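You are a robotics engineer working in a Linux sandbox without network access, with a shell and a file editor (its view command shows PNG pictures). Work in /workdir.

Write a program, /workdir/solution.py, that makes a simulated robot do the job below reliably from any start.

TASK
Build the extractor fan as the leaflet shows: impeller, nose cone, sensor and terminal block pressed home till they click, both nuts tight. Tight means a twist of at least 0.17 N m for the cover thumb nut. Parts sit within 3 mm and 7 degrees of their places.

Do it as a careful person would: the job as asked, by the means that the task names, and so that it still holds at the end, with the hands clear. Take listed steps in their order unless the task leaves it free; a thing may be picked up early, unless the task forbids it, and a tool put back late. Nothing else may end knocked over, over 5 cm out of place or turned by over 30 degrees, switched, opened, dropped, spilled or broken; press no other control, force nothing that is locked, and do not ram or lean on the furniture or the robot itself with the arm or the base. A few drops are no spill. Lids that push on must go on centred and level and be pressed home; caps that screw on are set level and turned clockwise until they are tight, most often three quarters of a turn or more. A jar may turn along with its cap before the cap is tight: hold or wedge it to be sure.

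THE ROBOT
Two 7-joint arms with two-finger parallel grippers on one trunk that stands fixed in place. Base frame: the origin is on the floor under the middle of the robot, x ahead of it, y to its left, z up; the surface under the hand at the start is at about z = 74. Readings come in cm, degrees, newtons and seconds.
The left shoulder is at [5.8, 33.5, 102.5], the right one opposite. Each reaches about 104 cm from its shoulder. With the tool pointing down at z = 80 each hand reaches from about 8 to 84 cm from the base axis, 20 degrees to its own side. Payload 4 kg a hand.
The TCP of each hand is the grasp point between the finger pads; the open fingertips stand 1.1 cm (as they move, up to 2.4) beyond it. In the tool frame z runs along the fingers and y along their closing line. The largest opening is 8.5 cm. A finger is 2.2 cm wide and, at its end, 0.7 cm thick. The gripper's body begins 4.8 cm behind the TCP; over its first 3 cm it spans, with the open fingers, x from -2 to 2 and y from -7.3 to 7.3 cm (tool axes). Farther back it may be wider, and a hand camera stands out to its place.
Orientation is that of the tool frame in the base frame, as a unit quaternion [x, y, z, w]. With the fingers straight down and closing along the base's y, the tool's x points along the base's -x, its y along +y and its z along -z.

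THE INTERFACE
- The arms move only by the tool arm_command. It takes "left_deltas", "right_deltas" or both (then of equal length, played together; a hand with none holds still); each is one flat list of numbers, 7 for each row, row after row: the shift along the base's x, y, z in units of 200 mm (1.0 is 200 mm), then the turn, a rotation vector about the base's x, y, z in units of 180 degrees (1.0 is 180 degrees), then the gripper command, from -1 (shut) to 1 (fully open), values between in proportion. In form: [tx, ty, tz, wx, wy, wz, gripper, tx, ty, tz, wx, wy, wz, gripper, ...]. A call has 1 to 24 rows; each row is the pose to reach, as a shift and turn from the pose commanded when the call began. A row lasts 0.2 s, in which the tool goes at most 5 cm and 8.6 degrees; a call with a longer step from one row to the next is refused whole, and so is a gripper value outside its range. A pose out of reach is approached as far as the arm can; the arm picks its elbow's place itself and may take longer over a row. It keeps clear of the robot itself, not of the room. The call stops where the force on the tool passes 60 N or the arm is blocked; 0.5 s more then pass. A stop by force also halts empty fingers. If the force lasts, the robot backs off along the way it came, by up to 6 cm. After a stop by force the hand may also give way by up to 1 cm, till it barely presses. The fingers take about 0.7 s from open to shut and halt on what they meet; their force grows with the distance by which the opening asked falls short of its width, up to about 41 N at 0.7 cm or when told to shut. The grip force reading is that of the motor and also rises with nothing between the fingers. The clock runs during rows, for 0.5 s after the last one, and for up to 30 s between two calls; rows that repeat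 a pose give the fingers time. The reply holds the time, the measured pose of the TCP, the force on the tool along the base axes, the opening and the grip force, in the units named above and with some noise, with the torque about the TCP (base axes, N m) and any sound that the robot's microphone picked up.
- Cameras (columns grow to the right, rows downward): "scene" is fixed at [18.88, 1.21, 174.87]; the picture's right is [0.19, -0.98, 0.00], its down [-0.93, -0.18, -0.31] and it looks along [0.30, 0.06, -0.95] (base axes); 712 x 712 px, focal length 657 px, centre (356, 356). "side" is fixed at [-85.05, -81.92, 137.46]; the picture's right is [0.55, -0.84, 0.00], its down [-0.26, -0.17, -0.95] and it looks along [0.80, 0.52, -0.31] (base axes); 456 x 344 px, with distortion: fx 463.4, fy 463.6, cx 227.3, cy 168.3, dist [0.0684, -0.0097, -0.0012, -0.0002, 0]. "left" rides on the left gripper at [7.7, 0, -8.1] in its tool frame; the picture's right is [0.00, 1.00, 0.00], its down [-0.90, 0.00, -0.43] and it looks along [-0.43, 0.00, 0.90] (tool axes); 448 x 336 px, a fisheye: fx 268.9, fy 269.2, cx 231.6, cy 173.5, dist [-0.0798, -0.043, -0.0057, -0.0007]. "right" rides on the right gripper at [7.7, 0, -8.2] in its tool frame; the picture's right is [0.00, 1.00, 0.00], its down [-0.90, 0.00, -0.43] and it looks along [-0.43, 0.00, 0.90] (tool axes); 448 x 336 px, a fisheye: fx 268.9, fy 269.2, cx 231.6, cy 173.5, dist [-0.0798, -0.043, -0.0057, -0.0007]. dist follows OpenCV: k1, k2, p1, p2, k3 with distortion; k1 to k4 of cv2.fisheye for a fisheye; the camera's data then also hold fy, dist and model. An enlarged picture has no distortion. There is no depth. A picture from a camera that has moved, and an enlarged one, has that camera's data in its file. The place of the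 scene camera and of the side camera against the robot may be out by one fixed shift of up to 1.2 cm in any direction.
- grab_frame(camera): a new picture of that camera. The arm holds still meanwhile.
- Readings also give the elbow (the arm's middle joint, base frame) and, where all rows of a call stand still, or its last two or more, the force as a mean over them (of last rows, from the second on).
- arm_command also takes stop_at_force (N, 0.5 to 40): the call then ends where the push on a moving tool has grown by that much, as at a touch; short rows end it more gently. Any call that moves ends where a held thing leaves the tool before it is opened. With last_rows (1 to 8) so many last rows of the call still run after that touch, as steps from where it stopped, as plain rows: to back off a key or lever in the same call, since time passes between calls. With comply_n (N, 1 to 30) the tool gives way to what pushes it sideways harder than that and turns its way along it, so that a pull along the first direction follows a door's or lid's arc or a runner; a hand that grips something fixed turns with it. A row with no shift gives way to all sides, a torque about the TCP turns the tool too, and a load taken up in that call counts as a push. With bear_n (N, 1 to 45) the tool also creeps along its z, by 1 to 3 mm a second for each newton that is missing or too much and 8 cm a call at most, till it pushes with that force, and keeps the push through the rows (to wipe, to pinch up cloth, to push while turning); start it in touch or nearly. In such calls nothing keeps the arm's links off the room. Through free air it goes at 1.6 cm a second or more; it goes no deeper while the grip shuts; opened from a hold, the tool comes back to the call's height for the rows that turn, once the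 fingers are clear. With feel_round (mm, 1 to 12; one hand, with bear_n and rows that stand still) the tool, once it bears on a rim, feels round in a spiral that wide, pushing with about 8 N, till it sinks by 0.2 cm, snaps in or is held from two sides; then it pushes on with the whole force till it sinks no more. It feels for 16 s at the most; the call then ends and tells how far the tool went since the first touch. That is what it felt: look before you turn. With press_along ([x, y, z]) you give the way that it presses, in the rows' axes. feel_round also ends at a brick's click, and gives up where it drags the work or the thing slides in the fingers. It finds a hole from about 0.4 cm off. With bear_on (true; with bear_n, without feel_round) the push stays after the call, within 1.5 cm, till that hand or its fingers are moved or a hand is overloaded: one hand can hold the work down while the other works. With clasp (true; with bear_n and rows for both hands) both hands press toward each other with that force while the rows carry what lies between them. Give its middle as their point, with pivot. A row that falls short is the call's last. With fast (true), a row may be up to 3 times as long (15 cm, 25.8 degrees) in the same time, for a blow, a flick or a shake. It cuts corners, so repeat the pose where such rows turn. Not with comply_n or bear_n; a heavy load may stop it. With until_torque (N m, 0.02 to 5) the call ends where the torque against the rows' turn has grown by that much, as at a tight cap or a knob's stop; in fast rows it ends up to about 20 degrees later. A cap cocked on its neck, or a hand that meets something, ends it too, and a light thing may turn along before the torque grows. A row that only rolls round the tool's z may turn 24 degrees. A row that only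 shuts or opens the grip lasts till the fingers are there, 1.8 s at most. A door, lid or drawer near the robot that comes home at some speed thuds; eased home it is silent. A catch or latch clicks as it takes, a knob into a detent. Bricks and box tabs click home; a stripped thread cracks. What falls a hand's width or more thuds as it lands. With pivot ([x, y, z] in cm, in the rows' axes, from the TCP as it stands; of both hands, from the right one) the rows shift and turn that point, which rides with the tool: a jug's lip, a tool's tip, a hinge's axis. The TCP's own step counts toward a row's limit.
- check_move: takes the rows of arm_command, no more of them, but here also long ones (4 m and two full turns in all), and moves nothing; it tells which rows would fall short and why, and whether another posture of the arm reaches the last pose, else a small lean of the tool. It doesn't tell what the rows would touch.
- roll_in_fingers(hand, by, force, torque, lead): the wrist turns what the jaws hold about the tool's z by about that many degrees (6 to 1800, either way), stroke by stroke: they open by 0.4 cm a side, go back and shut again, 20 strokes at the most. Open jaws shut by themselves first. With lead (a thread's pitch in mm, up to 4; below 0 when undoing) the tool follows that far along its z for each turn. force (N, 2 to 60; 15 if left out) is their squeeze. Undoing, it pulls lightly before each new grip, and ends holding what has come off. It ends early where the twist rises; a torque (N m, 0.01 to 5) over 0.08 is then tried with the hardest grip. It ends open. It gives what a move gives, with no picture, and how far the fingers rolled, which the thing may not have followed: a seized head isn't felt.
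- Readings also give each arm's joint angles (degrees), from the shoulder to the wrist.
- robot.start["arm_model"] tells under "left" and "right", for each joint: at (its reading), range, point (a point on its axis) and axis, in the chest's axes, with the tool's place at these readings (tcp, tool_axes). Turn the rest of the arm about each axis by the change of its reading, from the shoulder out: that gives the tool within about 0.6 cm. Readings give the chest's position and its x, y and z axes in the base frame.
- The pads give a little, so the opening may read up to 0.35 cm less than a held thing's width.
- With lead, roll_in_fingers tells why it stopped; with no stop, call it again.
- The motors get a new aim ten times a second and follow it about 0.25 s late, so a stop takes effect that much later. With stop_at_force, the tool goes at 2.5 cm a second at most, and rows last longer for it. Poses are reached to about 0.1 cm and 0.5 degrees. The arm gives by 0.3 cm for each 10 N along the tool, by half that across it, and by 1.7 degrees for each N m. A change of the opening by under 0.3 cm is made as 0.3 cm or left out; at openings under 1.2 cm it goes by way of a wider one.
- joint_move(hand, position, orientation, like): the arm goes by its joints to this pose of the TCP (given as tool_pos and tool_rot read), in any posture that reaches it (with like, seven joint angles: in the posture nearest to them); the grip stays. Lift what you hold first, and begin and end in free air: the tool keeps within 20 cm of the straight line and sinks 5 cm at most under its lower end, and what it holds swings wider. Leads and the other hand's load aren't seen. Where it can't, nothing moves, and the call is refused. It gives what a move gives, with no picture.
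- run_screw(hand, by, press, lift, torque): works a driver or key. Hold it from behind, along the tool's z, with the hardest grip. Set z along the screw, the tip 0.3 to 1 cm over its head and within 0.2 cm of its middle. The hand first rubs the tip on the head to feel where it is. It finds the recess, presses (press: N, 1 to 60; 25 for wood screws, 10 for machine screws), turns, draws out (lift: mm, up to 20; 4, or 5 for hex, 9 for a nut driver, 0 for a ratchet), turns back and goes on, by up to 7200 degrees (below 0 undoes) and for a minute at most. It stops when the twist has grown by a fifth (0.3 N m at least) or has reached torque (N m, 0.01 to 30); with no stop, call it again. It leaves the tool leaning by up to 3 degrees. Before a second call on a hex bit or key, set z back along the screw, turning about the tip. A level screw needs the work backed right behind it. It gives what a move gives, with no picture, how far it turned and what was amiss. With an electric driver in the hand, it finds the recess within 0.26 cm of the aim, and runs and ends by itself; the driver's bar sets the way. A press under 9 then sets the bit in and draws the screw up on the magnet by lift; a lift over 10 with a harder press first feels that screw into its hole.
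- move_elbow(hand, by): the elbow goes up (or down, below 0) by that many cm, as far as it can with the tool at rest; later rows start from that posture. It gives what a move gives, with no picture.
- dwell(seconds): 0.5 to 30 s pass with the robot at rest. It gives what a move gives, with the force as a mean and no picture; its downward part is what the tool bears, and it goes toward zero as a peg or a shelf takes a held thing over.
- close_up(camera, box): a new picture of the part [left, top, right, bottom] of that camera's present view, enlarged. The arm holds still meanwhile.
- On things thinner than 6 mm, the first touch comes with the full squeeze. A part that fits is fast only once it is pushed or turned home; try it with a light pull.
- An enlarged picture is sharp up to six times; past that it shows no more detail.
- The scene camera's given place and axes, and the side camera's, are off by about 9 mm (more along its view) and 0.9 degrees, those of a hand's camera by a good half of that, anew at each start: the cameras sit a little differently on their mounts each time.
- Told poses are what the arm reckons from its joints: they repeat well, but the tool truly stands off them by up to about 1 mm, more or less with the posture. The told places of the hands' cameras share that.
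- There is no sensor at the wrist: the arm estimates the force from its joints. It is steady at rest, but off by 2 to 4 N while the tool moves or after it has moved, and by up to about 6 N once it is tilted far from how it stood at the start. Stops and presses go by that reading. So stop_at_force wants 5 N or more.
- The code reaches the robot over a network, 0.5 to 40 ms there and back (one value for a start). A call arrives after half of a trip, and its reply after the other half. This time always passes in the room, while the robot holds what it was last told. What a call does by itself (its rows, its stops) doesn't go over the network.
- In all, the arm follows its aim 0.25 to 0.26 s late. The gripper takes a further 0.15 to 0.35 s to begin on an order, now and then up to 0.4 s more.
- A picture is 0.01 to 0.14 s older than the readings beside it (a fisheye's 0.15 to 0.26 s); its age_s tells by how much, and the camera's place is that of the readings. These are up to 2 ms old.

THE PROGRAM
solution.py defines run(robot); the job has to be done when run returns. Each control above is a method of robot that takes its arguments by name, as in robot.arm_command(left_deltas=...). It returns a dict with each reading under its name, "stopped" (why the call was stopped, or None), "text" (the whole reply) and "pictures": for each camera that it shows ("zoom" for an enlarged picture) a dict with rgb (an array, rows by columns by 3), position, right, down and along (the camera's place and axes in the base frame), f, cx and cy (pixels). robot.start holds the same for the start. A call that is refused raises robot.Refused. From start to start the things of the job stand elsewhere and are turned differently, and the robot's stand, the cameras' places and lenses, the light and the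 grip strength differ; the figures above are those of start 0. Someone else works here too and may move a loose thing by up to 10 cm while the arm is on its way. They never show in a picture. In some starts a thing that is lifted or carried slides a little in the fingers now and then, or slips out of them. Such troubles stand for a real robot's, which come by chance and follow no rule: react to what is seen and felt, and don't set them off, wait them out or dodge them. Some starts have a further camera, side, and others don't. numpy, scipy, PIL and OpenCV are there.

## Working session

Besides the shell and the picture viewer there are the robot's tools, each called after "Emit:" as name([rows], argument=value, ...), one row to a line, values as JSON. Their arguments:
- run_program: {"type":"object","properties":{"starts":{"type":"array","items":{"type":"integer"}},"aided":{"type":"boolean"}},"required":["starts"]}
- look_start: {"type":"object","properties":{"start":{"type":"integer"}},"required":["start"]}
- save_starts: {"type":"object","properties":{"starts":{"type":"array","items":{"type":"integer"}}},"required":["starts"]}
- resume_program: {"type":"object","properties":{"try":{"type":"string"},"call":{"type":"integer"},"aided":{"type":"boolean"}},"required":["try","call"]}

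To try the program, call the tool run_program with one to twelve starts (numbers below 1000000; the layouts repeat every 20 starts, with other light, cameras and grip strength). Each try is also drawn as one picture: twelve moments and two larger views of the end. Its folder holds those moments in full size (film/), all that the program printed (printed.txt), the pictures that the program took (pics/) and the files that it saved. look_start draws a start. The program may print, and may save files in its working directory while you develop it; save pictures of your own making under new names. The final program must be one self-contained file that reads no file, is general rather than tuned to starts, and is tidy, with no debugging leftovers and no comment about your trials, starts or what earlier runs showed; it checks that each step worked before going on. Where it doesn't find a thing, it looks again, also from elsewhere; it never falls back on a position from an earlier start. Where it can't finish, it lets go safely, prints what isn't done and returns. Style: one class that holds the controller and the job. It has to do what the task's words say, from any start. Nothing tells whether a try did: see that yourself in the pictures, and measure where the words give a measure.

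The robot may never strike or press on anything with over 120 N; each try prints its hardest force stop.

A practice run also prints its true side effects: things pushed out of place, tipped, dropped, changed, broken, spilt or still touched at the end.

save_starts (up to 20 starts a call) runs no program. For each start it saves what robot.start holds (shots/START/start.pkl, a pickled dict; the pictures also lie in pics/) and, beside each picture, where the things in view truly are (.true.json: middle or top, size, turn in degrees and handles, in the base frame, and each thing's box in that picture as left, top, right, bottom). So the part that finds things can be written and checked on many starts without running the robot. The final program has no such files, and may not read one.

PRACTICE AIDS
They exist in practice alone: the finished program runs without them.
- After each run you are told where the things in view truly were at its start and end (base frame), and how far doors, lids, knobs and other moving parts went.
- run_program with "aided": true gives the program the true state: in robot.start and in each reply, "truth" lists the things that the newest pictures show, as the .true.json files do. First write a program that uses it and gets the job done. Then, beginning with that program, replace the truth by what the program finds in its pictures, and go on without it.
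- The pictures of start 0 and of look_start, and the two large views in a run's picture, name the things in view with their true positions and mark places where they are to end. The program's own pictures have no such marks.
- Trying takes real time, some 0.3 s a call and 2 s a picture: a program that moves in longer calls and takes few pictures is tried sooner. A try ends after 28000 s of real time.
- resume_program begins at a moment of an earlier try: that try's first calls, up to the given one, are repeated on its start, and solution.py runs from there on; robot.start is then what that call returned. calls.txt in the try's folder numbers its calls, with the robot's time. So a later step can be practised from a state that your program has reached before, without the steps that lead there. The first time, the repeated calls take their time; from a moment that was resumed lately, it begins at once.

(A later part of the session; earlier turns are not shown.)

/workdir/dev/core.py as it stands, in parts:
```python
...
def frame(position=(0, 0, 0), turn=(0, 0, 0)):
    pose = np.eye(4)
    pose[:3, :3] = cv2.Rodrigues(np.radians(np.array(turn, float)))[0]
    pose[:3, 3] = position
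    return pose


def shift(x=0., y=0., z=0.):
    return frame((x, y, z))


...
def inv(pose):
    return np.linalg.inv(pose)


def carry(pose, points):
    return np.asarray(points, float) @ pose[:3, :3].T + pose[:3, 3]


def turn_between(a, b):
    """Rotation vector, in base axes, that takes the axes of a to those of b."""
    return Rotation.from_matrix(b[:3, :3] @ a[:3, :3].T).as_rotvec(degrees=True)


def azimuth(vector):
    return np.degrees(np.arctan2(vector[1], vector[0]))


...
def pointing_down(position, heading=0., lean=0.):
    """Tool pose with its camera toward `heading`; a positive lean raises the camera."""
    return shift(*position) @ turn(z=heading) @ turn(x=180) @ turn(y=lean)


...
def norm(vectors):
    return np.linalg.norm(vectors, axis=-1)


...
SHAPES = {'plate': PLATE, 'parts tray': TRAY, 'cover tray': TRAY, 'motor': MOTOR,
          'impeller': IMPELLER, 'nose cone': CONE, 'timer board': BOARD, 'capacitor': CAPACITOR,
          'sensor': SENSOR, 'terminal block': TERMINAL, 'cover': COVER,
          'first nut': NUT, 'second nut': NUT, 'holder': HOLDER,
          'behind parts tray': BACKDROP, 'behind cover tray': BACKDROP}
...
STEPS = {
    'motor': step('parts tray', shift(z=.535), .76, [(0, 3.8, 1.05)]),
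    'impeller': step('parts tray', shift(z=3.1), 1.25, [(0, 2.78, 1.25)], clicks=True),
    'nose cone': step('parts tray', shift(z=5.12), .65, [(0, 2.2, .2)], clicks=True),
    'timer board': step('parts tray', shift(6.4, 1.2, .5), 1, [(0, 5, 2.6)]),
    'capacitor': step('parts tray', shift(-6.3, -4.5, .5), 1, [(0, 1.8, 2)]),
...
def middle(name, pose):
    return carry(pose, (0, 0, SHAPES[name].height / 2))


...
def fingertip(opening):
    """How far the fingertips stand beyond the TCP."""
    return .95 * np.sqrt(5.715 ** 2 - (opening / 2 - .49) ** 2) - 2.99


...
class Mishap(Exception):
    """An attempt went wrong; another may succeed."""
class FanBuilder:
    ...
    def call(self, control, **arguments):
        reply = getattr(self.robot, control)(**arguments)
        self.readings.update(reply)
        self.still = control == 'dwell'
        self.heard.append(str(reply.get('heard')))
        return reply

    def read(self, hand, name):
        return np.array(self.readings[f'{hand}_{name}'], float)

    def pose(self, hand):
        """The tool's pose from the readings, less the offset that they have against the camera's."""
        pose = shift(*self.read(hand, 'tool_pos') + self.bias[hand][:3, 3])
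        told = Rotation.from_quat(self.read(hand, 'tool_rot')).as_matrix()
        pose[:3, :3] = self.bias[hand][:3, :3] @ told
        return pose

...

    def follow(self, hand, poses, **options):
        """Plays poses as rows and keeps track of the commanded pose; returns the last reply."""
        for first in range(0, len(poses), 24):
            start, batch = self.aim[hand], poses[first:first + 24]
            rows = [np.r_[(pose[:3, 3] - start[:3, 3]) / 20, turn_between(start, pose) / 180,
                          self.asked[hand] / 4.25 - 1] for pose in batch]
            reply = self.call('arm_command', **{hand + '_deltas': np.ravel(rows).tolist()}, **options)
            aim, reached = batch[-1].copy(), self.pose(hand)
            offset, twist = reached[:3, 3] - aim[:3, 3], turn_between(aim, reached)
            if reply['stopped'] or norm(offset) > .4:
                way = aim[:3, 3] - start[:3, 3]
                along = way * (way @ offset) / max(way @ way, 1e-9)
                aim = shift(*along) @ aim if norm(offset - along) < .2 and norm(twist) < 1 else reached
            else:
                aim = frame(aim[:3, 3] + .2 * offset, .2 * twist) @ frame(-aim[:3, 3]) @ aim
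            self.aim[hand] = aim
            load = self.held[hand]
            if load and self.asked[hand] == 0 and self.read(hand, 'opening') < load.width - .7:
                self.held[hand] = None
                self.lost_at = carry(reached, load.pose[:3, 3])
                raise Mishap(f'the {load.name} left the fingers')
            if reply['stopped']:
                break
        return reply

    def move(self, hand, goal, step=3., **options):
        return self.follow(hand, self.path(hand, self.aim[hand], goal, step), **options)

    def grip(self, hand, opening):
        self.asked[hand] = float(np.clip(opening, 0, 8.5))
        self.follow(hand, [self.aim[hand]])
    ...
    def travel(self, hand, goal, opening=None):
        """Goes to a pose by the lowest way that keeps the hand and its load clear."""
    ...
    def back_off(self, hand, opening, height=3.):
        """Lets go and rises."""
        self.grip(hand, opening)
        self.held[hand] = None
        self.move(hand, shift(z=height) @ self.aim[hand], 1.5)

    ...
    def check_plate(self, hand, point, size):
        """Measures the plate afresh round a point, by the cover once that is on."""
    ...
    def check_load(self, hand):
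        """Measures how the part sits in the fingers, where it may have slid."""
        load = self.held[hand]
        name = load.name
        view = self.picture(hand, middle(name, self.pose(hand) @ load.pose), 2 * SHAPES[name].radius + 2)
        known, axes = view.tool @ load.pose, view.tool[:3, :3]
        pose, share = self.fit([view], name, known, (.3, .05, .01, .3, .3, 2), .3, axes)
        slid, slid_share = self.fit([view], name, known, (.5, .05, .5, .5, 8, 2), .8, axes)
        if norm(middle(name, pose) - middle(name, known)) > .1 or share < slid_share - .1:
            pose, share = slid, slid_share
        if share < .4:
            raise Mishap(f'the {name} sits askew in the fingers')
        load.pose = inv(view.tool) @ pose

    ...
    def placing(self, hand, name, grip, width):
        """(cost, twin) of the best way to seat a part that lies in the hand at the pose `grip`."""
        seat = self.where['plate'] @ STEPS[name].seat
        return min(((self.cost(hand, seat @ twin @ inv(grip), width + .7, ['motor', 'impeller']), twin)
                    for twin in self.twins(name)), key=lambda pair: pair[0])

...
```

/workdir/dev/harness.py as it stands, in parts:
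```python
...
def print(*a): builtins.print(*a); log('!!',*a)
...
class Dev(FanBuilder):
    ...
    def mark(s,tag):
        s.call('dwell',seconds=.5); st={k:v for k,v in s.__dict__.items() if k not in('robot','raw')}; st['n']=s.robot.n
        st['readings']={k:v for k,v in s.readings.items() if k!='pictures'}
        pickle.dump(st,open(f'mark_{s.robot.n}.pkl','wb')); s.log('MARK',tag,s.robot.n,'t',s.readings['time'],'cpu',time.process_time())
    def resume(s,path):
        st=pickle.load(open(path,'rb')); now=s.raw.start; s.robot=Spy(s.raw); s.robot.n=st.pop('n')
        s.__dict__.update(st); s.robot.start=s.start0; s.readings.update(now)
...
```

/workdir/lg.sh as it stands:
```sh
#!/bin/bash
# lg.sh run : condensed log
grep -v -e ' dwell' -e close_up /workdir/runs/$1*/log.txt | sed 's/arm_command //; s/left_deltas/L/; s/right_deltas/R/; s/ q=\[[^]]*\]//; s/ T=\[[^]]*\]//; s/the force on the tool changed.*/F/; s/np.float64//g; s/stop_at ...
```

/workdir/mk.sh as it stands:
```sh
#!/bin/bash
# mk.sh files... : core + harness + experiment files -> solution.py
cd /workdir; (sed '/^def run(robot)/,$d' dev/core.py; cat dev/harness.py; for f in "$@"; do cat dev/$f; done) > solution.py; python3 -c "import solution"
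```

View /workdir/start0/pics/000_scene.png

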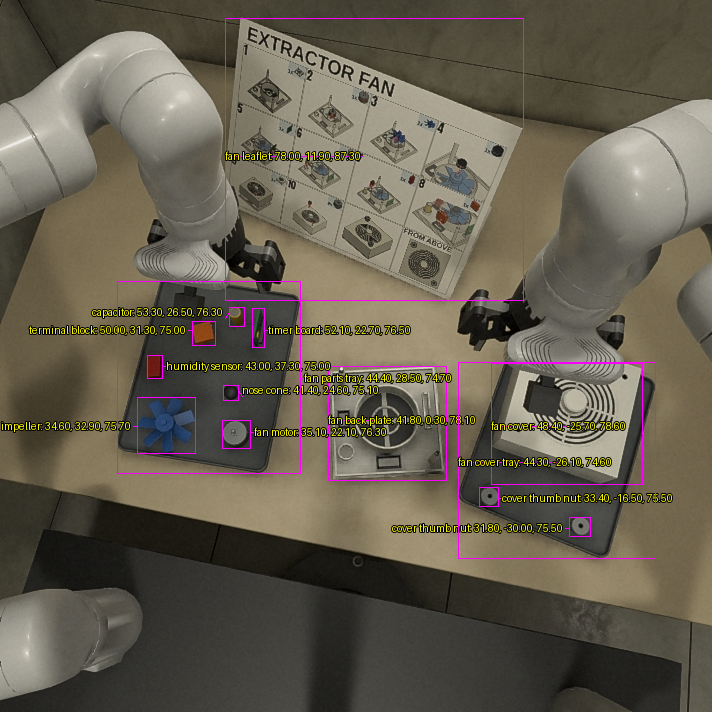

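```bash
cd /workdir && ./lg.sh 018_start3 | sed -n 261,420p | cut -c1-230
```

```text
# fit[check_load] terminal block 0.91 [-0.21 -0.06  0.35] [-0.2  2.3 -0.3] | err[-0.11  0.07 -0.26] yaw=91.0 tilt=0 foot=79.6
# fit[check_plate] plate 0.73 [ 0.06 -0.06  0.  ] [-0.   0.  -0.1] | err[0.04 0.12 0.08] yaw=-89.0 tilt=0 foot=74.0
274 {L: 1} t=432.1 pos=[47.22, -3.02, 83.97] F=[-0.4, -0.2, 1.6] w=3.0 g=42.7
275 {L: 11, sf: 8} t=434.9 pos=[47.24, -2.98, 80.07] F=[0.4, 1.8, 0.0] w=3.0 g=42.9
276 {L: 11, sf: 8} t=436.9 pos=[47.27, -3.03, 79.48] F=[2.4, 1.4, 3.1] w=3.0 g=43.0 || stopped in row 8 (left hand): F
277 {L: 15, sf: 20} t=439.3 pos=[47.26, -3.04, 79.46] F=[2.6, 1.2, 3.1] w=3.0 g=42.7 || stopped in row 9 (left hand): F
278 {L: 15, sf: 30} t=442.2 pos=[47.22, -3.05, 79.43] F=[1.4, 1.0, 0.8] w=3.0 g=43.1 || stopped in row 12 (left hand): F
279 {L: 15, sf: 40} t=445.7 pos=[47.24, -3.09, 79.41] F=[-8.8, 9.2, 36.8] w=3.0 g=42.7
280 {L: 1} t=447.8 pos=[47.22, -3.07, 79.38] F=[1.5, 2.0, 1.6] w=3.67 g=0.0
281 {L: 3} t=448.9 pos=[47.27, -3.06, 80.27] F=[2.7, 0.5, -0.1] w=3.67 g=0.0
# fit[standing_proud] terminal block 0.78 [-0.04 -0.05 -0.03] [ 1.2 -1.5 -1.4] | err[-0.05  0.07 -0.1 ] yaw=90.0 tilt=0 foot=74.6
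284 {L: 4} t=451.3 pos=[47.01, -3.02, 81.87] F=[2.2, 2.5, 0.1] w=0.0 g=34.6
285 {L: 15, sf: 6} t=454.8 pos=[46.95, -2.98, 80.02] F=[0.1, 2.4, 1.5] w=0.0 g=33.0 || stopped in row 15 (left hand): F
286 {L: 11} t=457.5 pos=[47.04, -3.04, 79.96] F=[-5.4, 7.3, 27.5] w=0.0 g=32.8
287 {L: 4} t=458.8 pos=[46.97, -2.98, 81.33] F=[0.0, 2.4, 0.4] w=0.0 g=34.8
288 {L: 1} t=460.5 pos=[46.97, -2.98, 81.34] F=[0.2, 2.2, 0.3] w=8.52 g=0.2
# fit[standing_proud] terminal block 0.93 [-0.01 -0.03  0.02] [ 1.  -1.1 -1.1] | err[-0.02  0.09 -0.06] yaw=90.0 tilt=0 foot=74.6
# MARK install cover 291 t 462.60 cpu 60.33
# choose pick right cover upright_grasps 0.49 open 4.80 hd 5 lean 0 [55. 54. -9.]
292 {L: 24} t=468.0 pos=[37.96, 41.93, 106.06] F=[1.2, 1.9, -0.1] w=8.52 g=0.0
293 {R: 13} t=471.2 pos=[58.94, -33.55, 86.54] F=[-1.7, 1.0, 0.8] w=4.85 g=0.1
# scan[inspect] cover [0.71] | err[ 0.03 -0.17 -0.1 ] yaw=-85.0 tilt=0 foot=74.4
# fit[inspect] cover 0.96 [-0.  0.  0.] [-0.  0.  0.] | err[ 0.03 -0.16 -0.09] yaw=-85.0 tilt=0 foot=74.4
296 {R: 1} t=474.0 pos=[58.92, -33.55, 86.51] F=[-1.4, 0.8, 0.5] w=4.85 g=0.0
297 {R: 8, sf: 10} t=476.1 pos=[58.88, -33.56, 83.65] F=[0.0, -0.5, 0.1] w=4.85 g=0.1
298 {R: 1} t=477.9 pos=[58.89, -33.52, 83.68] F=[-1.5, 0.4, 1.2] w=3.41 g=42.9
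# fit[pick] cover 0.96 [ 0.06 -0.    0.  ] [-0.  0. -0.] | err[ 0.09 -0.17 -0.09] yaw=-85.0 tilt=0 foot=74.4
301 {R: 3} t=480.1 pos=[58.96, -33.57, 85.71] F=[-2.3, -0.4, -3.6] w=3.41 g=43.2
# MARK insert 302 t 481.10 cpu 61.75
303 {R: 20} t=485.8 pos=[47.32, -2.75, 93.11] F=[-0.6, -1.6, -2.8] w=3.41 g=43.3
# fit[check_load] cover 0.96 [-0.  0. -0.] [-0.  -0.1 -0. ] | err[ 0.08 -0.15 -0.07] yaw=-89.0 tilt=0 foot=83.9
# fit[check_load] cover 0.96 [-0.01  0.    0.  ] [-0.  -0.2 -0. ] | err[ 0.07 -0.15 -0.08] yaw=-89.0 tilt=0 foot=83.9
# fit[check_plate] plate 0.76 [ 0.05 -0.28 -0.01] [ 0.  -0.  -0.1] | err[-0.01 -0.15 -0.  ] yaw=-89.0 tilt=0 foot=74.0
307 {R: 3} t=488.2 pos=[53.35, -2.93, 93.04] F=[-2.0, 0.9, -1.3] w=3.41 g=42.8
308 {R: 20, sf: 8} t=492.7 pos=[53.37, -2.97, 85.52] F=[-0.3, -0.6, -1.0] w=3.41 g=43.0
309 {R: 14, sf: 8} t=496.4 pos=[53.37, -2.93, 83.8] F=[-2.3, -1.6, 1.6] w=3.41 g=42.4 || stopped in row 14 (right hand): F
310 {R: 1} t=497.5 pos=[53.37, -2.93, 83.79] F=[-2.1, -1.1, 1.0] w=4.08 g=0.1
311 {R: 3} t=498.6 pos=[53.29, -2.96, 86.85] F=[-0.1, 1.7, -1.5] w=4.08 g=0.1
# fit[standing_proud] cover 0.96 [0.01 0.03 0.06] [-0.3  0.2  0.1] | err[ 0.   -0.12 -0.04] yaw=-89.0 tilt=0 foot=74.5
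# MARK install first nut 314 t 500.70 cpu 62.36
# choose pick right first nut upright_grasps 0.58 open 3.90 hd 0 lean 0 [ 41.  32. -24.]
315 {R: 17} t=505.1 pos=[46.04, -34.46, 80.39] F=[-0.3, 1.9, 1.6] w=3.79 g=0.0
# scan[inspect] first nut [0.64] | err[ 0.03 -0.11 -0.07] yaw=123.0 tilt=0 foot=74.4
# fit[inspect] first nut 0.86 [ 0.06  0.03 -0.  ] [-0.   0.  -0.9] | err[-0.   -0.08 -0.07] yaw=123.0 tilt=0 foot=74.4
318 {R: 1} t=506.9 pos=[46.09, -34.41, 80.42] F=[-0.3, 2.4, -0.1] w=3.79 g=0.2
319 {R: 7, sf: 10} t=508.8 pos=[46.08, -34.35, 77.89] F=[-1.9, 0.7, 0.7] w=3.79 g=0.1
320 {R: 1} t=509.9 pos=[46.08, -34.34, 77.9] F=[-1.7, 0.9, 0.9] w=2.47 g=43.4
# fit[pick] first nut 0.72 [-0.03  0.    0.  ] [ 0.  0. -0.] | err[-0.03 -0.13 -0.07] yaw=123.0 tilt=0 foot=74.4
323 {R: 3} t=512.1 pos=[46.13, -34.4, 79.93] F=[0.2, -0.2, -2.9] w=2.47 g=43.0
# MARK insert 324 t 513.10 cpu 62.98
325 {R: 13} t=516.3 pos=[47.06, -9.41, 86.99] F=[0.8, -1.2, 1.2] w=2.47 g=43.2
# fit[check_load] first nut 0.60 [0.   0.01 0.  ] [-0.1 -0.   0. ] | err[-0.02 -0.14 -0.03] yaw=140.0 tilt=0 foot=83.5
# fit[check_load] first nut 0.66 [-0.1  -0.    0.18] [ 0.   0.7 -0. ] | err[-0.11 -0.16 -0.21] yaw=140.0 tilt=0 foot=83.5
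# fit[check_plate] cover 1.00 [0.   0.04 0.02] [-0.  0.  0.] | err[-0.   -0.11 -0.08] yaw=-89.0 tilt=0 foot=74.5
329 {R: 1} t=518.2 pos=[47.08, -9.41, 87.14] F=[0.7, -0.7, 1.2] w=2.47 g=42.9
330 {R: 3, sf: 8} t=519.3 pos=[47.08, -9.42, 86.04] F=[0.6, -0.6, 2.7] w=2.47 g=42.8
331 {R: 11, sf: 8} t=521.6 pos=[47.07, -9.45, 85.37] F=[-0.5, -0.5, 2.4] w=2.47 g=42.7 || stopped in row 9 (right hand): F
332 {R: 1} t=522.7 pos=[47.06, -9.45, 85.36] F=[-0.7, -0.6, 2.0] w=3.17 g=0.0
333 {R: 3} t=523.8 pos=[47.09, -9.41, 88.38] F=[0.0, 0.2, -0.7] w=3.17 g=0.1
# fit[standing_proud] first nut 0.89 [ 0.01 -0.04  0.26] [1.2 0.2 0. ] | err[-0.01 -0.14 -0.09] yaw=140.0 tilt=0 foot=81.9
# MARK screw 336 t 525.90 cpu 63.36
337 {R: 8} t=528.0 pos=[47.18, -9.38, 88.37] F=[-0.3, 0.9, -0.4] w=3.89 g=0.1
# fit[check_plate] cover 0.99 [ 0.04 -0.03  0.01] [-0.  0. -0.] | err[ 0.03 -0.14 -0.09] yaw=-89.0 tilt=0 foot=74.5
# fit[standing_proud] first nut 0.71 [0.01 0.01 0.31] [-0.9  0.  -0.1] | err[ 0.02 -0.11 -0.06] yaw=140.0 tilt=0 foot=81.9
341 {R: 1} t=529.9 pos=[47.18, -9.39, 88.37] F=[-0.6, 0.8, -0.1] w=3.89 g=0.0
342 {R: 8, sf: 8} t=532.0 pos=[47.07, -9.42, 85.41] F=[0.7, 0.4, 1.1] w=3.89 g=0.0
343 roll_in_fingers {hand: right, by: 900, force: 20, torque: 0.08, lead: 1.0} t=596.4 pos=[47.02, -9.47, 85.27] F=[-1.1, -0.1, 2.3] w=3.65 g=0.0 || fingers rolled: 900.0 strokes: 6
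344 {R: 1} t=597.6 pos=[47.02, -9.47, 85.27] F=[-1.2, -0.1, 2.2] w=3.91 g=0.0
345 {R: 3} t=598.7 pos=[46.95, -9.44, 88.26] F=[-0.6, -1.3, -2.7] w=3.91 g=0.1
346 {R: 24} t=604.1 pos=[47.11, -9.4, 88.39] F=[0.2, -0.3, -0.9] w=3.91 g=0.0
347 {R: 5} t=605.7 pos=[47.23, -9.42, 88.44] F=[-1.1, 0.8, -0.8] w=3.91 g=0.0
# fit[check_plate] cover 0.98 [-0.02  0.    0.01] [-0.  0. -0.] | err[ 0.01 -0.14 -0.09] yaw=-89.0 tilt=0 foot=74.5
# fit[standing_proud] first nut 0.71 [0.01 0.01 0.07] [-0.8  0.1 -0. ] | err[ 0.11 -0.11  0.  ] yaw=-40.0 tilt=0 foot=81.6
351 {R: 1} t=607.6 pos=[47.15, -9.45, 88.16] F=[-0.6, 0.2, -1.0] w=3.91 g=0.0
352 {R: 8, sf: 8} t=609.7 pos=[47.12, -9.39, 85.09] F=[-0.6, -0.4, 1.0] w=3.91 g=0.0
353 roll_in_fingers {hand: right, by: 900, force: 20, torque: 0.08, lead: 1.0} t=673.0 pos=[47.01, -9.45, 85.05] F=[-0.8, -0.4, -2.8] w=3.65 g=0.1 || fingers rolled: 900.0 strokes: 6
354 {R: 1} t=674.2 pos=[47.01, -9.45, 85.05] F=[-0.8, -0.4, -2.8] w=3.91 g=0.0
355 {R: 3} t=675.4 pos=[47.01, -9.41, 88.06] F=[-0.4, 0.3, -0.7] w=3.91 g=0.1
356 {R: 24} t=680.7 pos=[47.11, -9.38, 88.16] F=[1.1, -0.5, 0.0] w=3.91 g=0.1
357 {R: 5} t=682.2 pos=[47.06, -9.42, 88.13] F=[0.2, -0.2, -0.7] w=3.91 g=0.1
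# fit[check_plate] cover 0.98 [-0.01  0.02  0.  ] [-0.  -0.  -0.1] | err[-0.   -0.12 -0.09] yaw=-89.0 tilt=0 foot=74.5
# fit[standing_proud] first nut 0.75 [ 0.    0.01 -0.2 ] [-0.6  0.5 -0.1] | err[ 0.08 -0.09 -0.07] yaw=139.0 tilt=0 foot=81.4
361 {R: 1} t=684.1 pos=[47.06, -9.4, 87.79] F=[0.0, -0.2, 0.4] w=3.91 g=0.1
362 {R: 8, sf: 8} t=686.2 pos=[47.03, -9.41, 84.82] F=[0.1, 0.6, 0.5] w=3.91 g=0.0
363 roll_in_fingers {hand: right, by: 900, force: 20, torque: 0.08, lead: 1.0} t=715.6 pos=[47.01, -9.46, 84.76] F=[1.1, -0.3, 0.3] w=3.6 g=0.1 || fingers rolled: 279.0 strokes: 4 stopped: the twist at the wrist rose to the torque
364 {R: 1} t=716.8 pos=[47.01, -9.46, 84.76] F=[1.1, -0.3, 0.2] w=3.91 g=0.0
365 {R: 3} t=717.9 pos=[46.99, -9.44, 87.76] F=[-0.8, 0.2, -2.1] w=3.91 g=0.1
366 {R: 9} t=720.2 pos=[47.09, -9.42, 87.82] F=[-0.4, -1.1, -1.4] w=3.91 g=0.0
# fit[check_plate] cover 0.98 [-0.02 -0.02  0.01] [-0.  0. -0.] | err[ 0.07 -0.14 -0.08] yaw=-89.0 tilt=0 foot=74.5
# fit[standing_proud] first nut 0.79 [-0.   -0.   -0.31] [-0.1  0.6  1.6] | err[ 0.04 -0.01 -0.06] yaw=-152.0 tilt=0 foot=81.3
370 {R: 1} t=722.1 pos=[47.08, -9.41, 87.72] F=[-1.1, -1.2, -0.6] w=3.91 g=0.1
371 {R: 8, sf: 8} t=724.2 pos=[47.01, -9.4, 84.8] F=[-0.7, 0.1, 0.8] w=3.91 g=0.1
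372 roll_in_fingers {hand: right, by: 60, force: 40, torque: 0.3, lead: 1.0} t=737.6 pos=[47.01, -9.4, 84.82] F=[-0.9, 0.0, 0.0] w=3.72 g=0.2 || fingers rolled: 11.0 strokes: 2 stopped: the twist at the wrist rose to the torque as
373 {R: 1} t=738.8 pos=[47.01, -9.4, 84.82] F=[-0.8, 0.0, 0.0] w=4.03 g=0.1
374 {R: 3} t=739.9 pos=[47.04, -9.41, 87.82] F=[-0.4, 0.9, 0.1] w=4.03 g=0.1
# nut end | err[ 0.05 -0.11 -0.16] yaw=-177.0 tilt=0 foot=81.3 | err[ 0.07 -0.14 -0.08] yaw=-89.0 tilt=0 foot=74.5
# MARK install second nut 377 t 742.00 cpu 64.42
# choose pick right second nut upright_grasps 1.71 open 3.90 hd 90 lean 0 [37. 28. 53.]
378 {R: 11} t=745.2 pos=[41.87, -28.63, 80.32] F=[-1.1, 1.1, 1.2] w=4.03 g=0.0
# scan[inspect] second nut [0.58] | err[ 0.1  -0.03 -0.07] yaw=116.0 tilt=4 foot=74.3
# fit[inspect] second nut 0.69 [-0.03  0.04 -0.  ] [-0.   0.   0.6] | err[ 0.07 -0.1  -0.07] yaw=116.0 tilt=4 foot=74.3
381 {R: 1} t=747.0 pos=[41.81, -28.56, 80.37] F=[-1.2, 0.1, 1.3] w=4.03 g=0.1
382 {R: 7, sf: 10} t=748.9 pos=[41.84, -28.59, 77.85] F=[0.8, 0.4, 1.7] w=4.03 g=0.0
383 {R: 1} t=750.0 pos=[41.85, -28.59, 77.88] F=[1.0, 0.2, 2.0] w=2.47 g=43.0
# fit[pick] second nut 0.69 [-0.01 -0.07 -0.  ] [-0. -0.  0.] | err[ 0.02 -0.17 -0.17] yaw=115.0 tilt=1 foot=74.5
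386 {R: 3} t=752.2 pos=[41.82, -28.59, 79.87] F=[0.2, 1.0, -2.2] w=2.47 g=42.9
# MARK insert 387 t 753.20 cpu 65.12
388 {R: 24} t=758.9 pos=[57.43, -0.52, 88.87] F=[0.6, 0.3, 0.9] w=2.47 g=42.7
389 {R: 5} t=760.4 pos=[59.76, 3.51, 87.13] F=[-0.5, -0.8, 0.2] w=2.47 g=42.4
# fit[check_load] second nut 0.59 [-0.02  0.01  0.  ] [-0.1 -0.1  0. ] | err[-0.05 -0.09 -0.25] yaw=-34.0 tilt=1 foot=83.7
# fit[check_load] second nut 0.75 [ 0.03  0.01 -0.13] [-0.1 -4.2 -0.1] | err[-0.03 -0.13 -0.12] yaw=-34.0 tilt=1 foot=83.7
# fit[check_plate] cover 0.99 [-0.06 -0.06  0.  ] [ 0.  -0.  -0.1] | err[ 0.01 -0.2  -0.09] yaw=-89.0 tilt=0 foot=74.5
393 {R: 1} t=762.5 pos=[59.59, 3.55, 86.98] F=[-0.6, 1.0, 0.4] w=2.47 g=42.6
394 {R: 3, sf: 8} t=763.6 pos=[59.46, 3.59, 85.95] F=[1.0, 1.1, 1.0] w=2.47 g=42.7
395 {R: 11, sf: 8} t=765.8 pos=[59.54, 3.58, 85.23] F=[-0.8, 0.3, 2.3] w=2.47 g=43.0 || stopped in row 8 (right hand): F
396 {R: 1} t=767.2 pos=[59.53, 3.59, 85.24] F=[-0.9, 0.1, 2.2] w=3.17 g=0.0
397 {R: 3} t=768.3 pos=[59.48, 3.55, 88.27] F=[0.4, 0.9, -1.8] w=3.17 g=0.0
# fit[standing_proud] second nut 0.62 [ 0.02 -0.02  0.38] [1.6 0.5 0.1] | err[ 0.07 -0.17  0.02] yaw=-35.0 tilt=0 foot=81.9
# MARK screw 400 t 770.40 cpu 65.64
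401 {R: 24} t=775.8 pos=[37.89, -41.94, 106.05] F=[1.9, 2.0, -0.8] w=8.52 g=0.1
402 {L: 21} t=780.7 pos=[59.64, 3.22, 88.26] F=[0.6, 3.1, 1.2] w=3.91 g=0.1
# fit[check_plate] cover 0.93 [0.04 0.2  0.01] [ 0.  -0.   0.4] | err[ 0.05 -0.   -0.01] yaw=-89.0 tilt=0 foot=74.5
# fit[standing_proud] second nut 0.89 [0.01 0.   0.27] [-0. -0.  0.] | err[ 0.05  0.1  -0.01] yaw=-35.0 tilt=0 foot=81.9
406 {L: 1} t=782.5 pos=[59.61, 3.45, 88.43] F=[1.5, 2.2, 2.1] w=3.91 g=0.1
407 {L: 8, sf: 8} t=784.7 pos=[59.55, 3.5, 85.33] F=[0.9, 2.8, 0.8] w=3.91 g=0.1
408 roll_in_fingers {hand: left, by: 900, force: 20, torque: 0.08, lead: 1.0} t=848.6 pos=[59.66, 3.51, 85.11] F=[2.1, 1.0, 2.6] w=3.72 g=0.0 || fingers rolled: 900.0 strokes: 6
409 {L: 1} t=849.3 pos=[59.66, 3.51, 85.11] F=[2.1, 0.9, 2.5] w=3.72 g=0.2
410 {L: 3} t=850.9 pos=[59.65, 3.48, 88.06] F=[1.8, 3.2, 2.0] w=4.03 g=0.1
411 {L: 24} t=856.4 pos=[59.66, 3.52, 88.35] F=[0.6, 2.1, 0.4] w=4.03 g=0.2
412 {L: 5} t=857.9 pos=[59.63, 3.49, 88.35] F=[1.0, 1.1, 1.1] w=4.03 g=0.1
# fit[check_plate] cover 0.93 [ 0.02 -0.01  0.01] [0.  0.  0.1] | err[ 0.07 -0.02 -0.01] yaw=-89.0 tilt=0 foot=74.5
# fit[standing_proud] second nut 0.83 [ 0.02 -0.01  0.01] [0.  0.1 0.2] | err[0.08 0.09 0.03] yaw=145.0 tilt=0 foot=81.6
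416 {L: 1} t=859.8 pos=[59.69, 3.5, 88.09] F=[-0.3, 3.1, 1.3] w=4.03 g=0.0
417 {L: 8, sf: 8} t=861.9 pos=[59.68, 3.49, 85.05] F=[0.2, 2.0, 1.7] w=4.03 g=0.0
418 roll_in_fingers {hand: left, by: 900, force: 20, torque: 0.08, lead: 1.0} t=925.4 pos=[59.63, 3.56, 84.92] F=[0.8, 1.5, 1.8] w=3.72 g=0.0 || fingers rolled: 900.0 strokes: 6
419 {L: 1} t=926.1 pos=[59.63, 3.57, 84.91] F=[0.7, 1.3, 1.7] w=3.72 g=0.1
420 {L: 3} t=927.7 pos=[59.59, 3.59, 87.88] F=[0.4, 2.1, 0.6] w=4.03 g=0.1
421 {L: 24} t=933.1 pos=[59.65, 3.5, 88.01] F=[1.5, 0.8, 2.3] w=4.03 g=0.1
422 {L: 5} t=934.6 pos=[59.65, 3.49, 88.06] F=[1.3, 2.4, 0.5] w=4.03 g=0.1
# fit[check_plate] cover 0.92 [0.05 0.04 0.01] [ 0. -0. -0.] | err[ 0.02  0.02 -0.01] yaw=-89.0 tilt=0 foot=74.5
# fit[standing_proud] second nut 0.87 [ 0.   -0.01 -0.23] [ 0.2 -0.1  0. ] | err[ 0.01  0.12 -0.01] yaw=-34.0 tilt=0 foot=81.4
426 {L: 1} t=936.5 pos=[59.62, 3.49, 87.84] F=[-0.3, 2.6, 1.3] w=4.03 g=0.1
427 {L: 8, sf: 8} t=938.6 pos=[59.64, 3.59, 84.81] F=[0.6, 1.5, 2.5] w=4.03 g=0.0
428 roll_in_fingers {hand: left, by: 900, force: 20, torque: 0.08, lead: 1.0} t=968.5 pos=[59.67, 3.55, 84.75] F=[1.5, 2.2, 1.3] w=3.72 g=0.2 || fingers rolled: 269.0 strokes: 4 stopped: the twist at the wrist rose to the torque a
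429 {L: 1} t=969.8 pos=[59.67, 3.55, 84.75] F=[1.4, 2.3, 1.1] w=4.03 g=0.1
430 {L: 3} t=970.9 pos=[59.68, 3.54, 87.77] F=[0.4, 1.9, 0.1] w=4.03 g=0.1
431 {L: 9} t=973.2 pos=[59.69, 3.54, 87.81] F=[3.1, 1.6, 0.4] w=4.03 g=0.0
# fit[check_plate] cover 0.93 [ 0.01 -0.    0.01] [ 0.  -0.   0.1] | err[ 0.03  0.02 -0.01] yaw=-89.0 tilt=0 foot=74.5
# fit[standing_proud] second nut 0.85 [ 0.01 -0.01 -0.31] [ 0.2  0.  -0. ] | err[0.02 0.02 0.01] yaw=33.0 tilt=0 foot=81.3
435 {L: 1} t=975.0 pos=[59.69, 3.56, 87.78] F=[2.9, 1.5, 0.4] w=4.03 g=0.0
436 {L: 8, sf: 8} t=977.2 pos=[59.68, 3.57, 84.73] F=[1.4, 2.2, 1.0] w=4.03 g=0.0
437 roll_in_fingers {hand: left, by: 60, force: 40, torque: 0.3, lead: 1.0} t=990.0 pos=[59.7, 3.55, 84.74] F=[0.8, 2.5, 0.4] w=3.72 g=0.1 || fingers rolled: 11.0 strokes: 2 stopped: the twist at the wrist rose to the torque asked
438 {L: 1} t=991.2 pos=[59.7, 3.55, 84.74] F=[0.9, 2.3, 0.5] w=4.03 g=0.1
439 {L: 3} t=992.3 pos=[59.68, 3.54, 87.73] F=[1.7, 1.6, 0.4] w=4.03 g=0.1
# nut end | err[ 0.01  0.04 -0.08] yaw=12.0 tilt=0 foot=81.3 | err[ 0.03  0.02 -0.01] yaw=-89.0 tilt=0 foot=74.5
442 {L: 21} t=998.1 pos=[37.92, 41.93, 105.96] F=[1.6, 1.0, 1.7] w=8.52 g=0.1
!! The fan is built.
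# END t 998.10 cpu 66.91
```

```bash
cd /workdir && ls runs; ls runs/018_start3 | head -30; for s in 1 4 5; do echo == $s; ./lg.sh 018_start$s | grep -e snap -e '!!' -e 'sf: [234]0' -e left\ the | cut -c1-200; done
```

```text
002_start1
003_start1
004_start1
005_start1
006_start1
007_start1
008_start0
009_start0
010_start0
011_start0
012_start0
013_start0
014_start0
015_start0
016_start0
017_start0
018_start1
018_start3
018_start4
018_start5
calls.txt
d0006.jpg
d0030.jpg
d0034.jpg
d0058.jpg
d0062.jpg
d0067.jpg
d0072.jpg
d0073.jpg
d0080.jpg
d0084.jpg
d0089.jpg
d0094.jpg
d0095.jpg
d0105.jpg
d0109.jpg
d0114.jpg
d0119.jpg
d0120.jpg
d0128.jpg
d0132.jpg
d0137.jpg
d0142.jpg
d0143.jpg
d0150.jpg
d0154.jpg
d0159.jpg
d0164.jpg
d0165.jpg
d0172.jpg
== 1
!! the right hand did not get where it was sent
!! Not done: motor, impeller, nose cone, timer board, capacitor, sensor, terminal block, cover, first nut, second nut
== 4
70 {L: 19} t=144.5 pos=[40.06, 17.53, 84.22] F=[-0.2, 0.9, 0.9] w=0.0 g=27.6 || stopped in row 11 (left hand): the held thing left the tool; the commanded pose is now the measured one
!! motor: the motor left the fingers
!! motor: the motor is not where it was
!! motor: the motor is not where it was
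!! motor: the motor is not where it was
!! motor: the motor is not where it was
!! Not done: motor, impeller, nose cone, timer board, capacitor, sensor, terminal block, cover, first nut, second nut
== 5
99 {L: 17, sf: 20} t=180.6 pos=[42.8, 1.11, 80.8] F=[-2.9, 2.2, -0.9] w=2.77 g=40.6 || stopped in row 13 (left hand): F
100 {L: 12, sf: 30} t=183.7 pos=[42.76, 1.14, 80.69] F=[-3.5, 3.1, -0.5] w=2.77 g=40.7 || heard: snap stopped in row 12 (left hand): F
123 {L: 12, sf: 20} t=211.5 pos=[42.76, 1.18, 81.82] F=[-3.0, 1.5, 1.4] w=2.15 g=41.0 || heard: snap stopped in row 8 (left hand): F
146 {L: 15, sf: 20} t=243.0 pos=[43.53, -5.46, 79.19] F=[-3.3, 1.2, -1.1] w=5.0 g=40.7 || stopped in row 13 (left hand): F
227 {L: 15, sf: 20} t=371.6 pos=[43.74, 7.11, 79.86] F=[-3.2, 0.9, 0.2] w=2.0 g=40.9 || stopped in row 8 (left hand): F
228 {L: 14, sf: 30} t=374.1 pos=[43.73, 7.1, 79.86] F=[-3.8, 2.3, 0.7] w=2.0 g=41.0 || stopped in row 10 (left hand): F
229 {L: 14, sf: 40} t=377.4 pos=[43.76, 7.13, 79.82] F=[-3.3, 1.6, 0.2] w=2.0 g=40.2 || stopped in row 13 (left hand): F
236 {L: 11} t=388.2 pos=[43.73, 7.45, 80.27] F=[-6.9, 6.6, 31.2] w=0.0 g=30.8 || heard: snap
!! row 1 steps farther than a row can; nothing moved
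!! Not done: terminal block, cover, first nut, second nut
```

```bash
cd /workdir && grep -h -o '||.*' runs/*/log.txt | sed 's/[0-9.]\+/N/g' | sort | uniq -c | sort -rn | head -30; ./lg.sh 018_start5 | sed -n '/^21[6-9] /,$p' | cut -c1-200 | head -50; cat runs/018_start1/log.txt | cut -c1-330 | tail -8
```

```text
     24 || fingers rolled: N strokes: N stopped: the twist at the wrist rose to the torque asked for
     16 || stopped in row N (left hand): the force on the tool changed by as much as was asked; the commanded pose now lies on the row's line, as far along as the tool got
     14 || stopped in row N (left hand): the force on the tool changed by as much as was asked; the commanded pose now lies on the row's line, as far along as t
     11 || fingers rolled: N strokes: N
      9 || stopped in row N (left hand): the force on the tool changed by as much as was asked; the commanded pose now lies on the row's line, as far along as th
      5 || heard: snap
      2 || stopped in row N (right hand): the force on the tool changed by as much as was asked; the commanded pose now lies on the row's line, as far along as t
      2 || heard: snap stopped in row N (left hand): the force on the tool changed by as much as was asked; the commanded pose now lies on the row's line, as far along as the tool got
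      2 || heard: snap stopped in row N (left hand): the force on the tool changed by as much as was asked; the commanded pose now lies on the row's line, as far along as t
      2 || fingers rolled: -N strokes: N
      1 || stopped in row N (right hand): the force on the tool changed by as much as was asked; the commanded pose now lies on the row's line, as far along as the tool got
      1 || stopped in row N (right hand): the force on the tool changed by as much as was asked; the commanded pose now lies on the row's line, as far along as 
      1 || stopped in row N (left hand): the held thing left the tool; the commanded pose is now the measured one
      1 || heard: snap stopped in row N (left hand): the force on the tool changed by as much as was asked; the commanded pose now lies on the row's line, as far along as th
      1 || fingers rolled: -N strokes: N stopped: the twist at the wrist rose to the torque asked for
218 {L: 3} t=359.0 pos=[42.64, 18.08, 80.93] F=[-4.2, 0.3, -0.9] w=2.0 g=40.7
# MARK insert 219 t 360.10 cpu 57.78
220 {L: 9} t=362.4 pos=[43.67, 7.35, 84.19] F=[-3.5, 2.4, -0.7] w=2.0 g=40.8
# fit[check_load] sensor 0.88 [-0.01  0.    0.  ] [-0.3  0.1 -0.4] | err[-0.04 -0.04 -0.01] yaw=86.0 tilt=0 foot=79.7
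# fit[check_load] sensor 0.98 [-0.21  0.02  0.3 ] [-0.   1.7  0.1] | err[-0.03  0.16 -0.31] yaw=86.0 tilt=0 foot=79.7
# fit[check_plate] plate 0.89 [-0.02  0.01 -0.  ] [-0.  -0.  -0.1] | err[-0.07 -0.08  0.08] yaw=-94.0 tilt=0 foot=74.0
224 {L: 1} t=364.4 pos=[43.71, 7.12, 84.5] F=[-2.9, 1.7, -1.3] w=2.0 g=40.6
225 {L: 11, sf: 8} t=367.2 pos=[43.69, 7.09, 80.57] F=[-1.9, -0.8, 0.7] w=2.0 g=40.6
226 {L: 11, sf: 8} t=369.4 pos=[43.72, 7.09, 79.88] F=[-3.2, -0.2, 0.9] w=2.0 g=40.8 || stopped in row 9 (left hand): F
227 {L: 15, sf: 20} t=371.6 pos=[43.74, 7.11, 79.86] F=[-3.2, 0.9, 0.2] w=2.0 g=40.9 || stopped in row 8 (left hand): F
228 {L: 14, sf: 30} t=374.1 pos=[43.73, 7.1, 79.86] F=[-3.8, 2.3, 0.7] w=2.0 g=41.0 || stopped in row 10 (left hand): F
229 {L: 14, sf: 40} t=377.4 pos=[43.76, 7.13, 79.82] F=[-3.3, 1.6, 0.2] w=2.0 g=40.2 || stopped in row 13 (left hand): F
230 {L: 1} t=378.5 pos=[43.66, 7.08, 79.81] F=[-3.0, 1.5, -1.4] w=2.66 g=0.1
231 {L: 3} t=379.6 pos=[43.69, 7.17, 82.84] F=[-2.1, 0.2, -3.4] w=2.66 g=0.0
# fit[standing_proud] sensor 0.95 [ 0.02 -0.03  0.11] [0.4 0.5 0.7] | err[ 0.   -0.07  0.03] yaw=87.0 tilt=0 foot=74.6
234 {L: 1} t=382.0 pos=[43.68, 7.47, 82.32] F=[-1.2, 0.5, -1.7] w=0.0 g=32.7
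235 {L: 15, sf: 6} t=385.5 pos=[43.72, 7.46, 80.42] F=[-0.2, 1.1, 0.1] w=0.0 g=32.8 || stopped in row 15 (left hand): F
236 {L: 11} t=388.2 pos=[43.73, 7.45, 80.27] F=[-6.9, 6.6, 31.2] w=0.0 g=30.8 || heard: snap
237 {L: 4} t=389.6 pos=[43.69, 7.46, 81.86] F=[-1.2, 3.0, -1.4] w=0.0 g=32.6
238 {L: 1} t=391.3 pos=[43.68, 7.48, 81.87] F=[-0.8, 3.0, -1.4] w=8.51 g=0.0
# fit[standing_proud] sensor 0.88 [ 0.03 -0.03 -0.05] [0.5 1.1 1.4] | err[-0.08 -0.07 -0.03] yaw=87.0 tilt=0 foot=74.5
# MARK install terminal block 241 t 393.40 cpu 58.17
242 {L: 15} t=397.0 pos=[57.09, 27.65, 82.29] F=[-1.4, 2.1, -1.0] w=8.51 g=0.1
# fit[find_top] terminal block 1.00 [ 0.05 -0.04  0.  ] [-0.  -0.   0.4] | err[-0.01 -0.08  0.02] yaw=-67.0 tilt=90 foot=74.4
# marks 0.00
245 {L: 24} t=400.9 pos=[56.22, 29.77, 82.34] F=[-0.9, 0.2, -2.1] w=8.51 g=0.1
246 REFUSED row 1 steps farther than a row can; nothing moved
!! row 1 steps farther than a row can; nothing moved
247 {L: 14} t=404.4 pos=[38.03, 42.03, 106.03] F=[-1.6, -0.7, -2.0] w=8.51 g=0.0
!! Not done: terminal block, cover, first nut, second nut
# END t 404.40 cpu 58.41
14 dwell {'seconds': 0.5}
15 close_up {'camera': 'right', 'box': [116, 41, 346, 276]}
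16 arm_command {'right_deltas': 13} t=38.1 pos=[50.74, 15.42, 89.66] F=[-0.3, 0.2, -0.3] T=[-0.01, -0.02, -0.24] w=8.51 g=0.1 q=[51.8, 74.8, 21.5, 3.2, -11.5, 112.5, -42.1]
!! the right hand did not get where it was sent
17 arm_command {'right_deltas': 24} t=43.7 pos=[39.01, -37.36, 104.82] F=[-0.9, -0.8, -0.1] T=[0.4, 0.11, -0.07] w=8.51 g=0.1 q=[24.5, 3.7, 33.7, 102.9, -1.0, 73.7, 9.8]
18 arm_command {'right_deltas': 3} t=44.8 pos=[37.97, -41.92, 106.07] F=[-0.2, -1.0, -0.5] T=[0.24, 0.09, 0.0] w=8.51 g=0.1 q=[18.7, 3.1, 37.3, 101.3, -2.3, 76.1, 19.0]
!! Not done: motor, impeller, nose cone, timer board, capacitor, sensor, terminal block, cover, first nut, second nut
# END t 44.80 cpu 11.01
```

```bash
cd /workdir && cp dev/core.py dev/core_v2.py && python3 - <<'E'
import re
p='dev/core.py'; s=open(p).read()
old=s[s.index("    def follow(self"):s.index("    def move(self")]
new='''    def follow(self, hand, poses, **options):
        """Plays poses as rows and keeps track of the commanded pose; returns the last reply."""
        calls = -(-len(poses) // 24)
        start = self.aim[hand]
        for batch in np.array_split(poses, calls):
            rows = [np.r_[(pose[:3, 3] - start[:3, 3]) / 20, turn_between(start, pose) / 180,
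                          self.asked[hand] / 4.25 - 1] for pose in batch]
            reply = self.call('arm_command', **{hand + '_deltas': np.ravel(rows).tolist()}, **options)
            way, start = batch[-1][:3, 3] - start[:3, 3], batch[-1]
            if reply['stopped']:
                break
        reached = self.pose(hand)
        offset, twist = reached[:3, 3] - start[:3, 3], turn_between(start, reached)
        along = way * (way @ offset) / max(way @ way, 1e-9)
        if reply['stopped']:
            on_line = norm(offset - along) < .2 and norm(twist) < 1
            self.aim[hand] = shift(*along) @ start if on_line else reached
        elif norm(self.read(hand, 'ft_force')) > 9:
            self.aim[hand] = start
        else:
            trust = 1 if norm(offset) > .35 else .25
            self.aim[hand] = frame(start[:3, 3] + trust * offset, trust * twist) @ frame(-start[:3, 3]) @ start
        load = self.held[hand]
        if load and self.asked[hand] == 0 and self.read(hand, 'opening') < load.width - .7:
            self.held[hand] = None
            self.lost_at = carry(reached, load.pose[:3, 3])
            raise Mishap(f'the {load.name} left the fingers')
        return reply

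'''
s=s.replace(old,new)
s=s.replace("        if norm(middle(name, pose) - middle(name, known)) > .1 or share < slid_share - .1:","        if norm(middle(name, pose) - middle(name, known)) > .1 or share < .45:")
open(p,'w').write(s)
E
cat > dev/x6.py <<'E'
NULL=0
class X(Dev):
    def go(s):
        hand='left'; load=s.held[hand]; name=load.name; job=STEPS[name]
        place = job.seat @ s.placing(hand, name, load.pose, load.width)[1]
        goal=lambda h: shift(z=h) @ s.where['plate'] @ place @ inv(load.pose)
        s.travel(hand,goal(5.2)); s.check_load(hand); s.check_plate(hand,(s.where['plate'] @ place)[:3, 3] + (0, 0, .5),12)
        s.move(hand,goal(5.2)); s.move(hand,goal(1.3),.5,stop_at_force=8); s.move(hand,goal(-.3),.2,stop_at_force=8)
        s.seated[name]=place; s.where[name]=s.where['plate']@place
        s.back_off(hand,load.width+.7)
        tool = pointing_down(carry(s.where[name], (0, 0, SHAPES[name].height + fingertip(0))), azimuth(s.pose(hand)[:, 0]))
        s.travel(hand, shift(z=1.5) @ tool, 0)
        s.move(hand, shift(z=-.5) @ tool, .2, stop_at_force=6)
        s.mark('touch')
        s.press(hand)
    def press(s,hand):
        top=s.aim[hand]; rest=s.read(hand,'ft_force'); s.heard.clear()
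        for force in range(10,56,5):
            push=s.read(hand,'ft_force')-rest
            d=(push-(0,0,force))/(25,25,15)*(NULL,NULL,1)
            s.move(hand,shift(*d)@s.aim[hand],.2); s.call('dwell',seconds=.5)
            print(force,s.aim[hand][:3,3]-top[:3,3],s.read(hand,'ft_force')-rest,s.pose(hand)[:3,3]-top[:3,3],s.read(hand,'ft_torque'),s.heard[-2:])
            if 'snap' in s.heard: break
        s.move(hand,top,.5); s.move(hand,shift(z=2)@top,1.)
def run(robot):
    s=X(robot); s.resume('/workdir/runs/018_start3/mark_269.pkl'); s.go()
E
./mk.sh x6.py
```

```text
(no output)
```

Emit:
resume_program(try="018_start3", call=269, aided=true)

```text
start 3: the program ran to its end; ended at 458 s after 24 calls; force stops 0; side effects: none; picture: runs/019_start3/film.png
truly, at the start (base frame, cm): fan back plate middle [53.2, -2.8, 78.1], turned -89.0 degrees; fan motor middle [45.5, 19.0, 76.3], turned -93.0 degrees; timer board middle [62.5, 18.1, 76.5], turned -93.0 degrees; capacitor middle [65.8, 23.4, 76.3], turned -31.0 degrees; fan cover middle [58.9, -33.5, 78.6], turned -85.0 degrees; impeller middle [51.0, 27.5, 75.7], turned -170.0 degrees; nose cone middle [55.4, 17.6, 75.1], turned 147.0 degrees; humidity sensor middle [65.5, 31.2, 75.0], turned -97.0 degrees; terminal block middle [65.1, 14.8, 75.0], turned 5.0 degrees; cover thumb nut middle [41.8, -28.6, 75.5], turned 116.0 degrees; cover thumb nut middle [46.1, -34.4, 75.5], turned 123.0 degrees; fan cover tray middle [55.5, -33.8, 74.6], turned -85.0 degrees; fan parts tray middle [55.3, 24.5, 74.7], turned -93.0 degrees
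truly, at the end (base frame, cm): fan back plate middle [53.3, -2.9, 78.1], turned -89.0 degrees; fan motor middle [53.3, -2.9, 76.4], turned -174.0 degrees; timer board middle [54.7, -9.3, 76.6], turned -89.0 degrees; capacitor middle [48.7, 3.3, 76.4], turned 6.0 degrees; fan cover middle [58.9, -33.5, 78.6], turned -85.0 degrees; impeller middle [53.3, -2.9, 78.5], turned 171.0 degrees; nose cone middle [53.3, -2.9, 80.0], turned -156.0 degrees; humidity sensor middle [53.8, 3.5, 76.2], turned 91.0 degrees; terminal block middle [47.0, -3.0, 76.0], turned 91.0 degrees; cover thumb nut middle [41.8, -28.6, 75.5], turned 116.0 degrees; cover thumb nut middle [46.1, -34.4, 75.5], turned 123.0 degrees; fan parts tray middle [55.3, 24.5, 74.7], turned -93.0 degrees; fan cover tray middle [55.5, -33.8, 74.6], turned -85.0 degrees; fan leaflet middle [83.3, 3.7, 87.3], turned -94.0 degrees
10 [ 0.    0.   -0.67] [-2.5  0.9 11.3] [-0.04 -0.11 -0.02] [-0.2   0.32  0.03] ['None', 'None']
15 [ 0.    0.   -0.91] [-3.2  1.6 14.8] [-0.02 -0.13 -0.02] [-0.18  0.38  0.04] ['None', 'None']
20 [ 0.    0.   -1.26] [-4.4  3.  19.8] [ 0.   -0.16 -0.03] [-0.15  0.43  0.03] ['None', 'None']
25 [ 0.    0.   -1.61] [-5.6  3.7 25.8] [ 0.03 -0.21 -0.07] [-0.22  0.4   0.07] ['None', 'None']
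30 [ 0.    0.   -1.89] [-7.   4.9 28.3] [ 0.   -0.22 -0.15] [-0.1   0.43  0.08] ['snap', 'None']
```

```bash
cd /workdir && sed -i 's/^NULL=0/NULL=1/; s/range(10,56,5)/range(9,56,3)/' dev/x6.py && ./mk.sh x6.py
```

```text
(no output)
```

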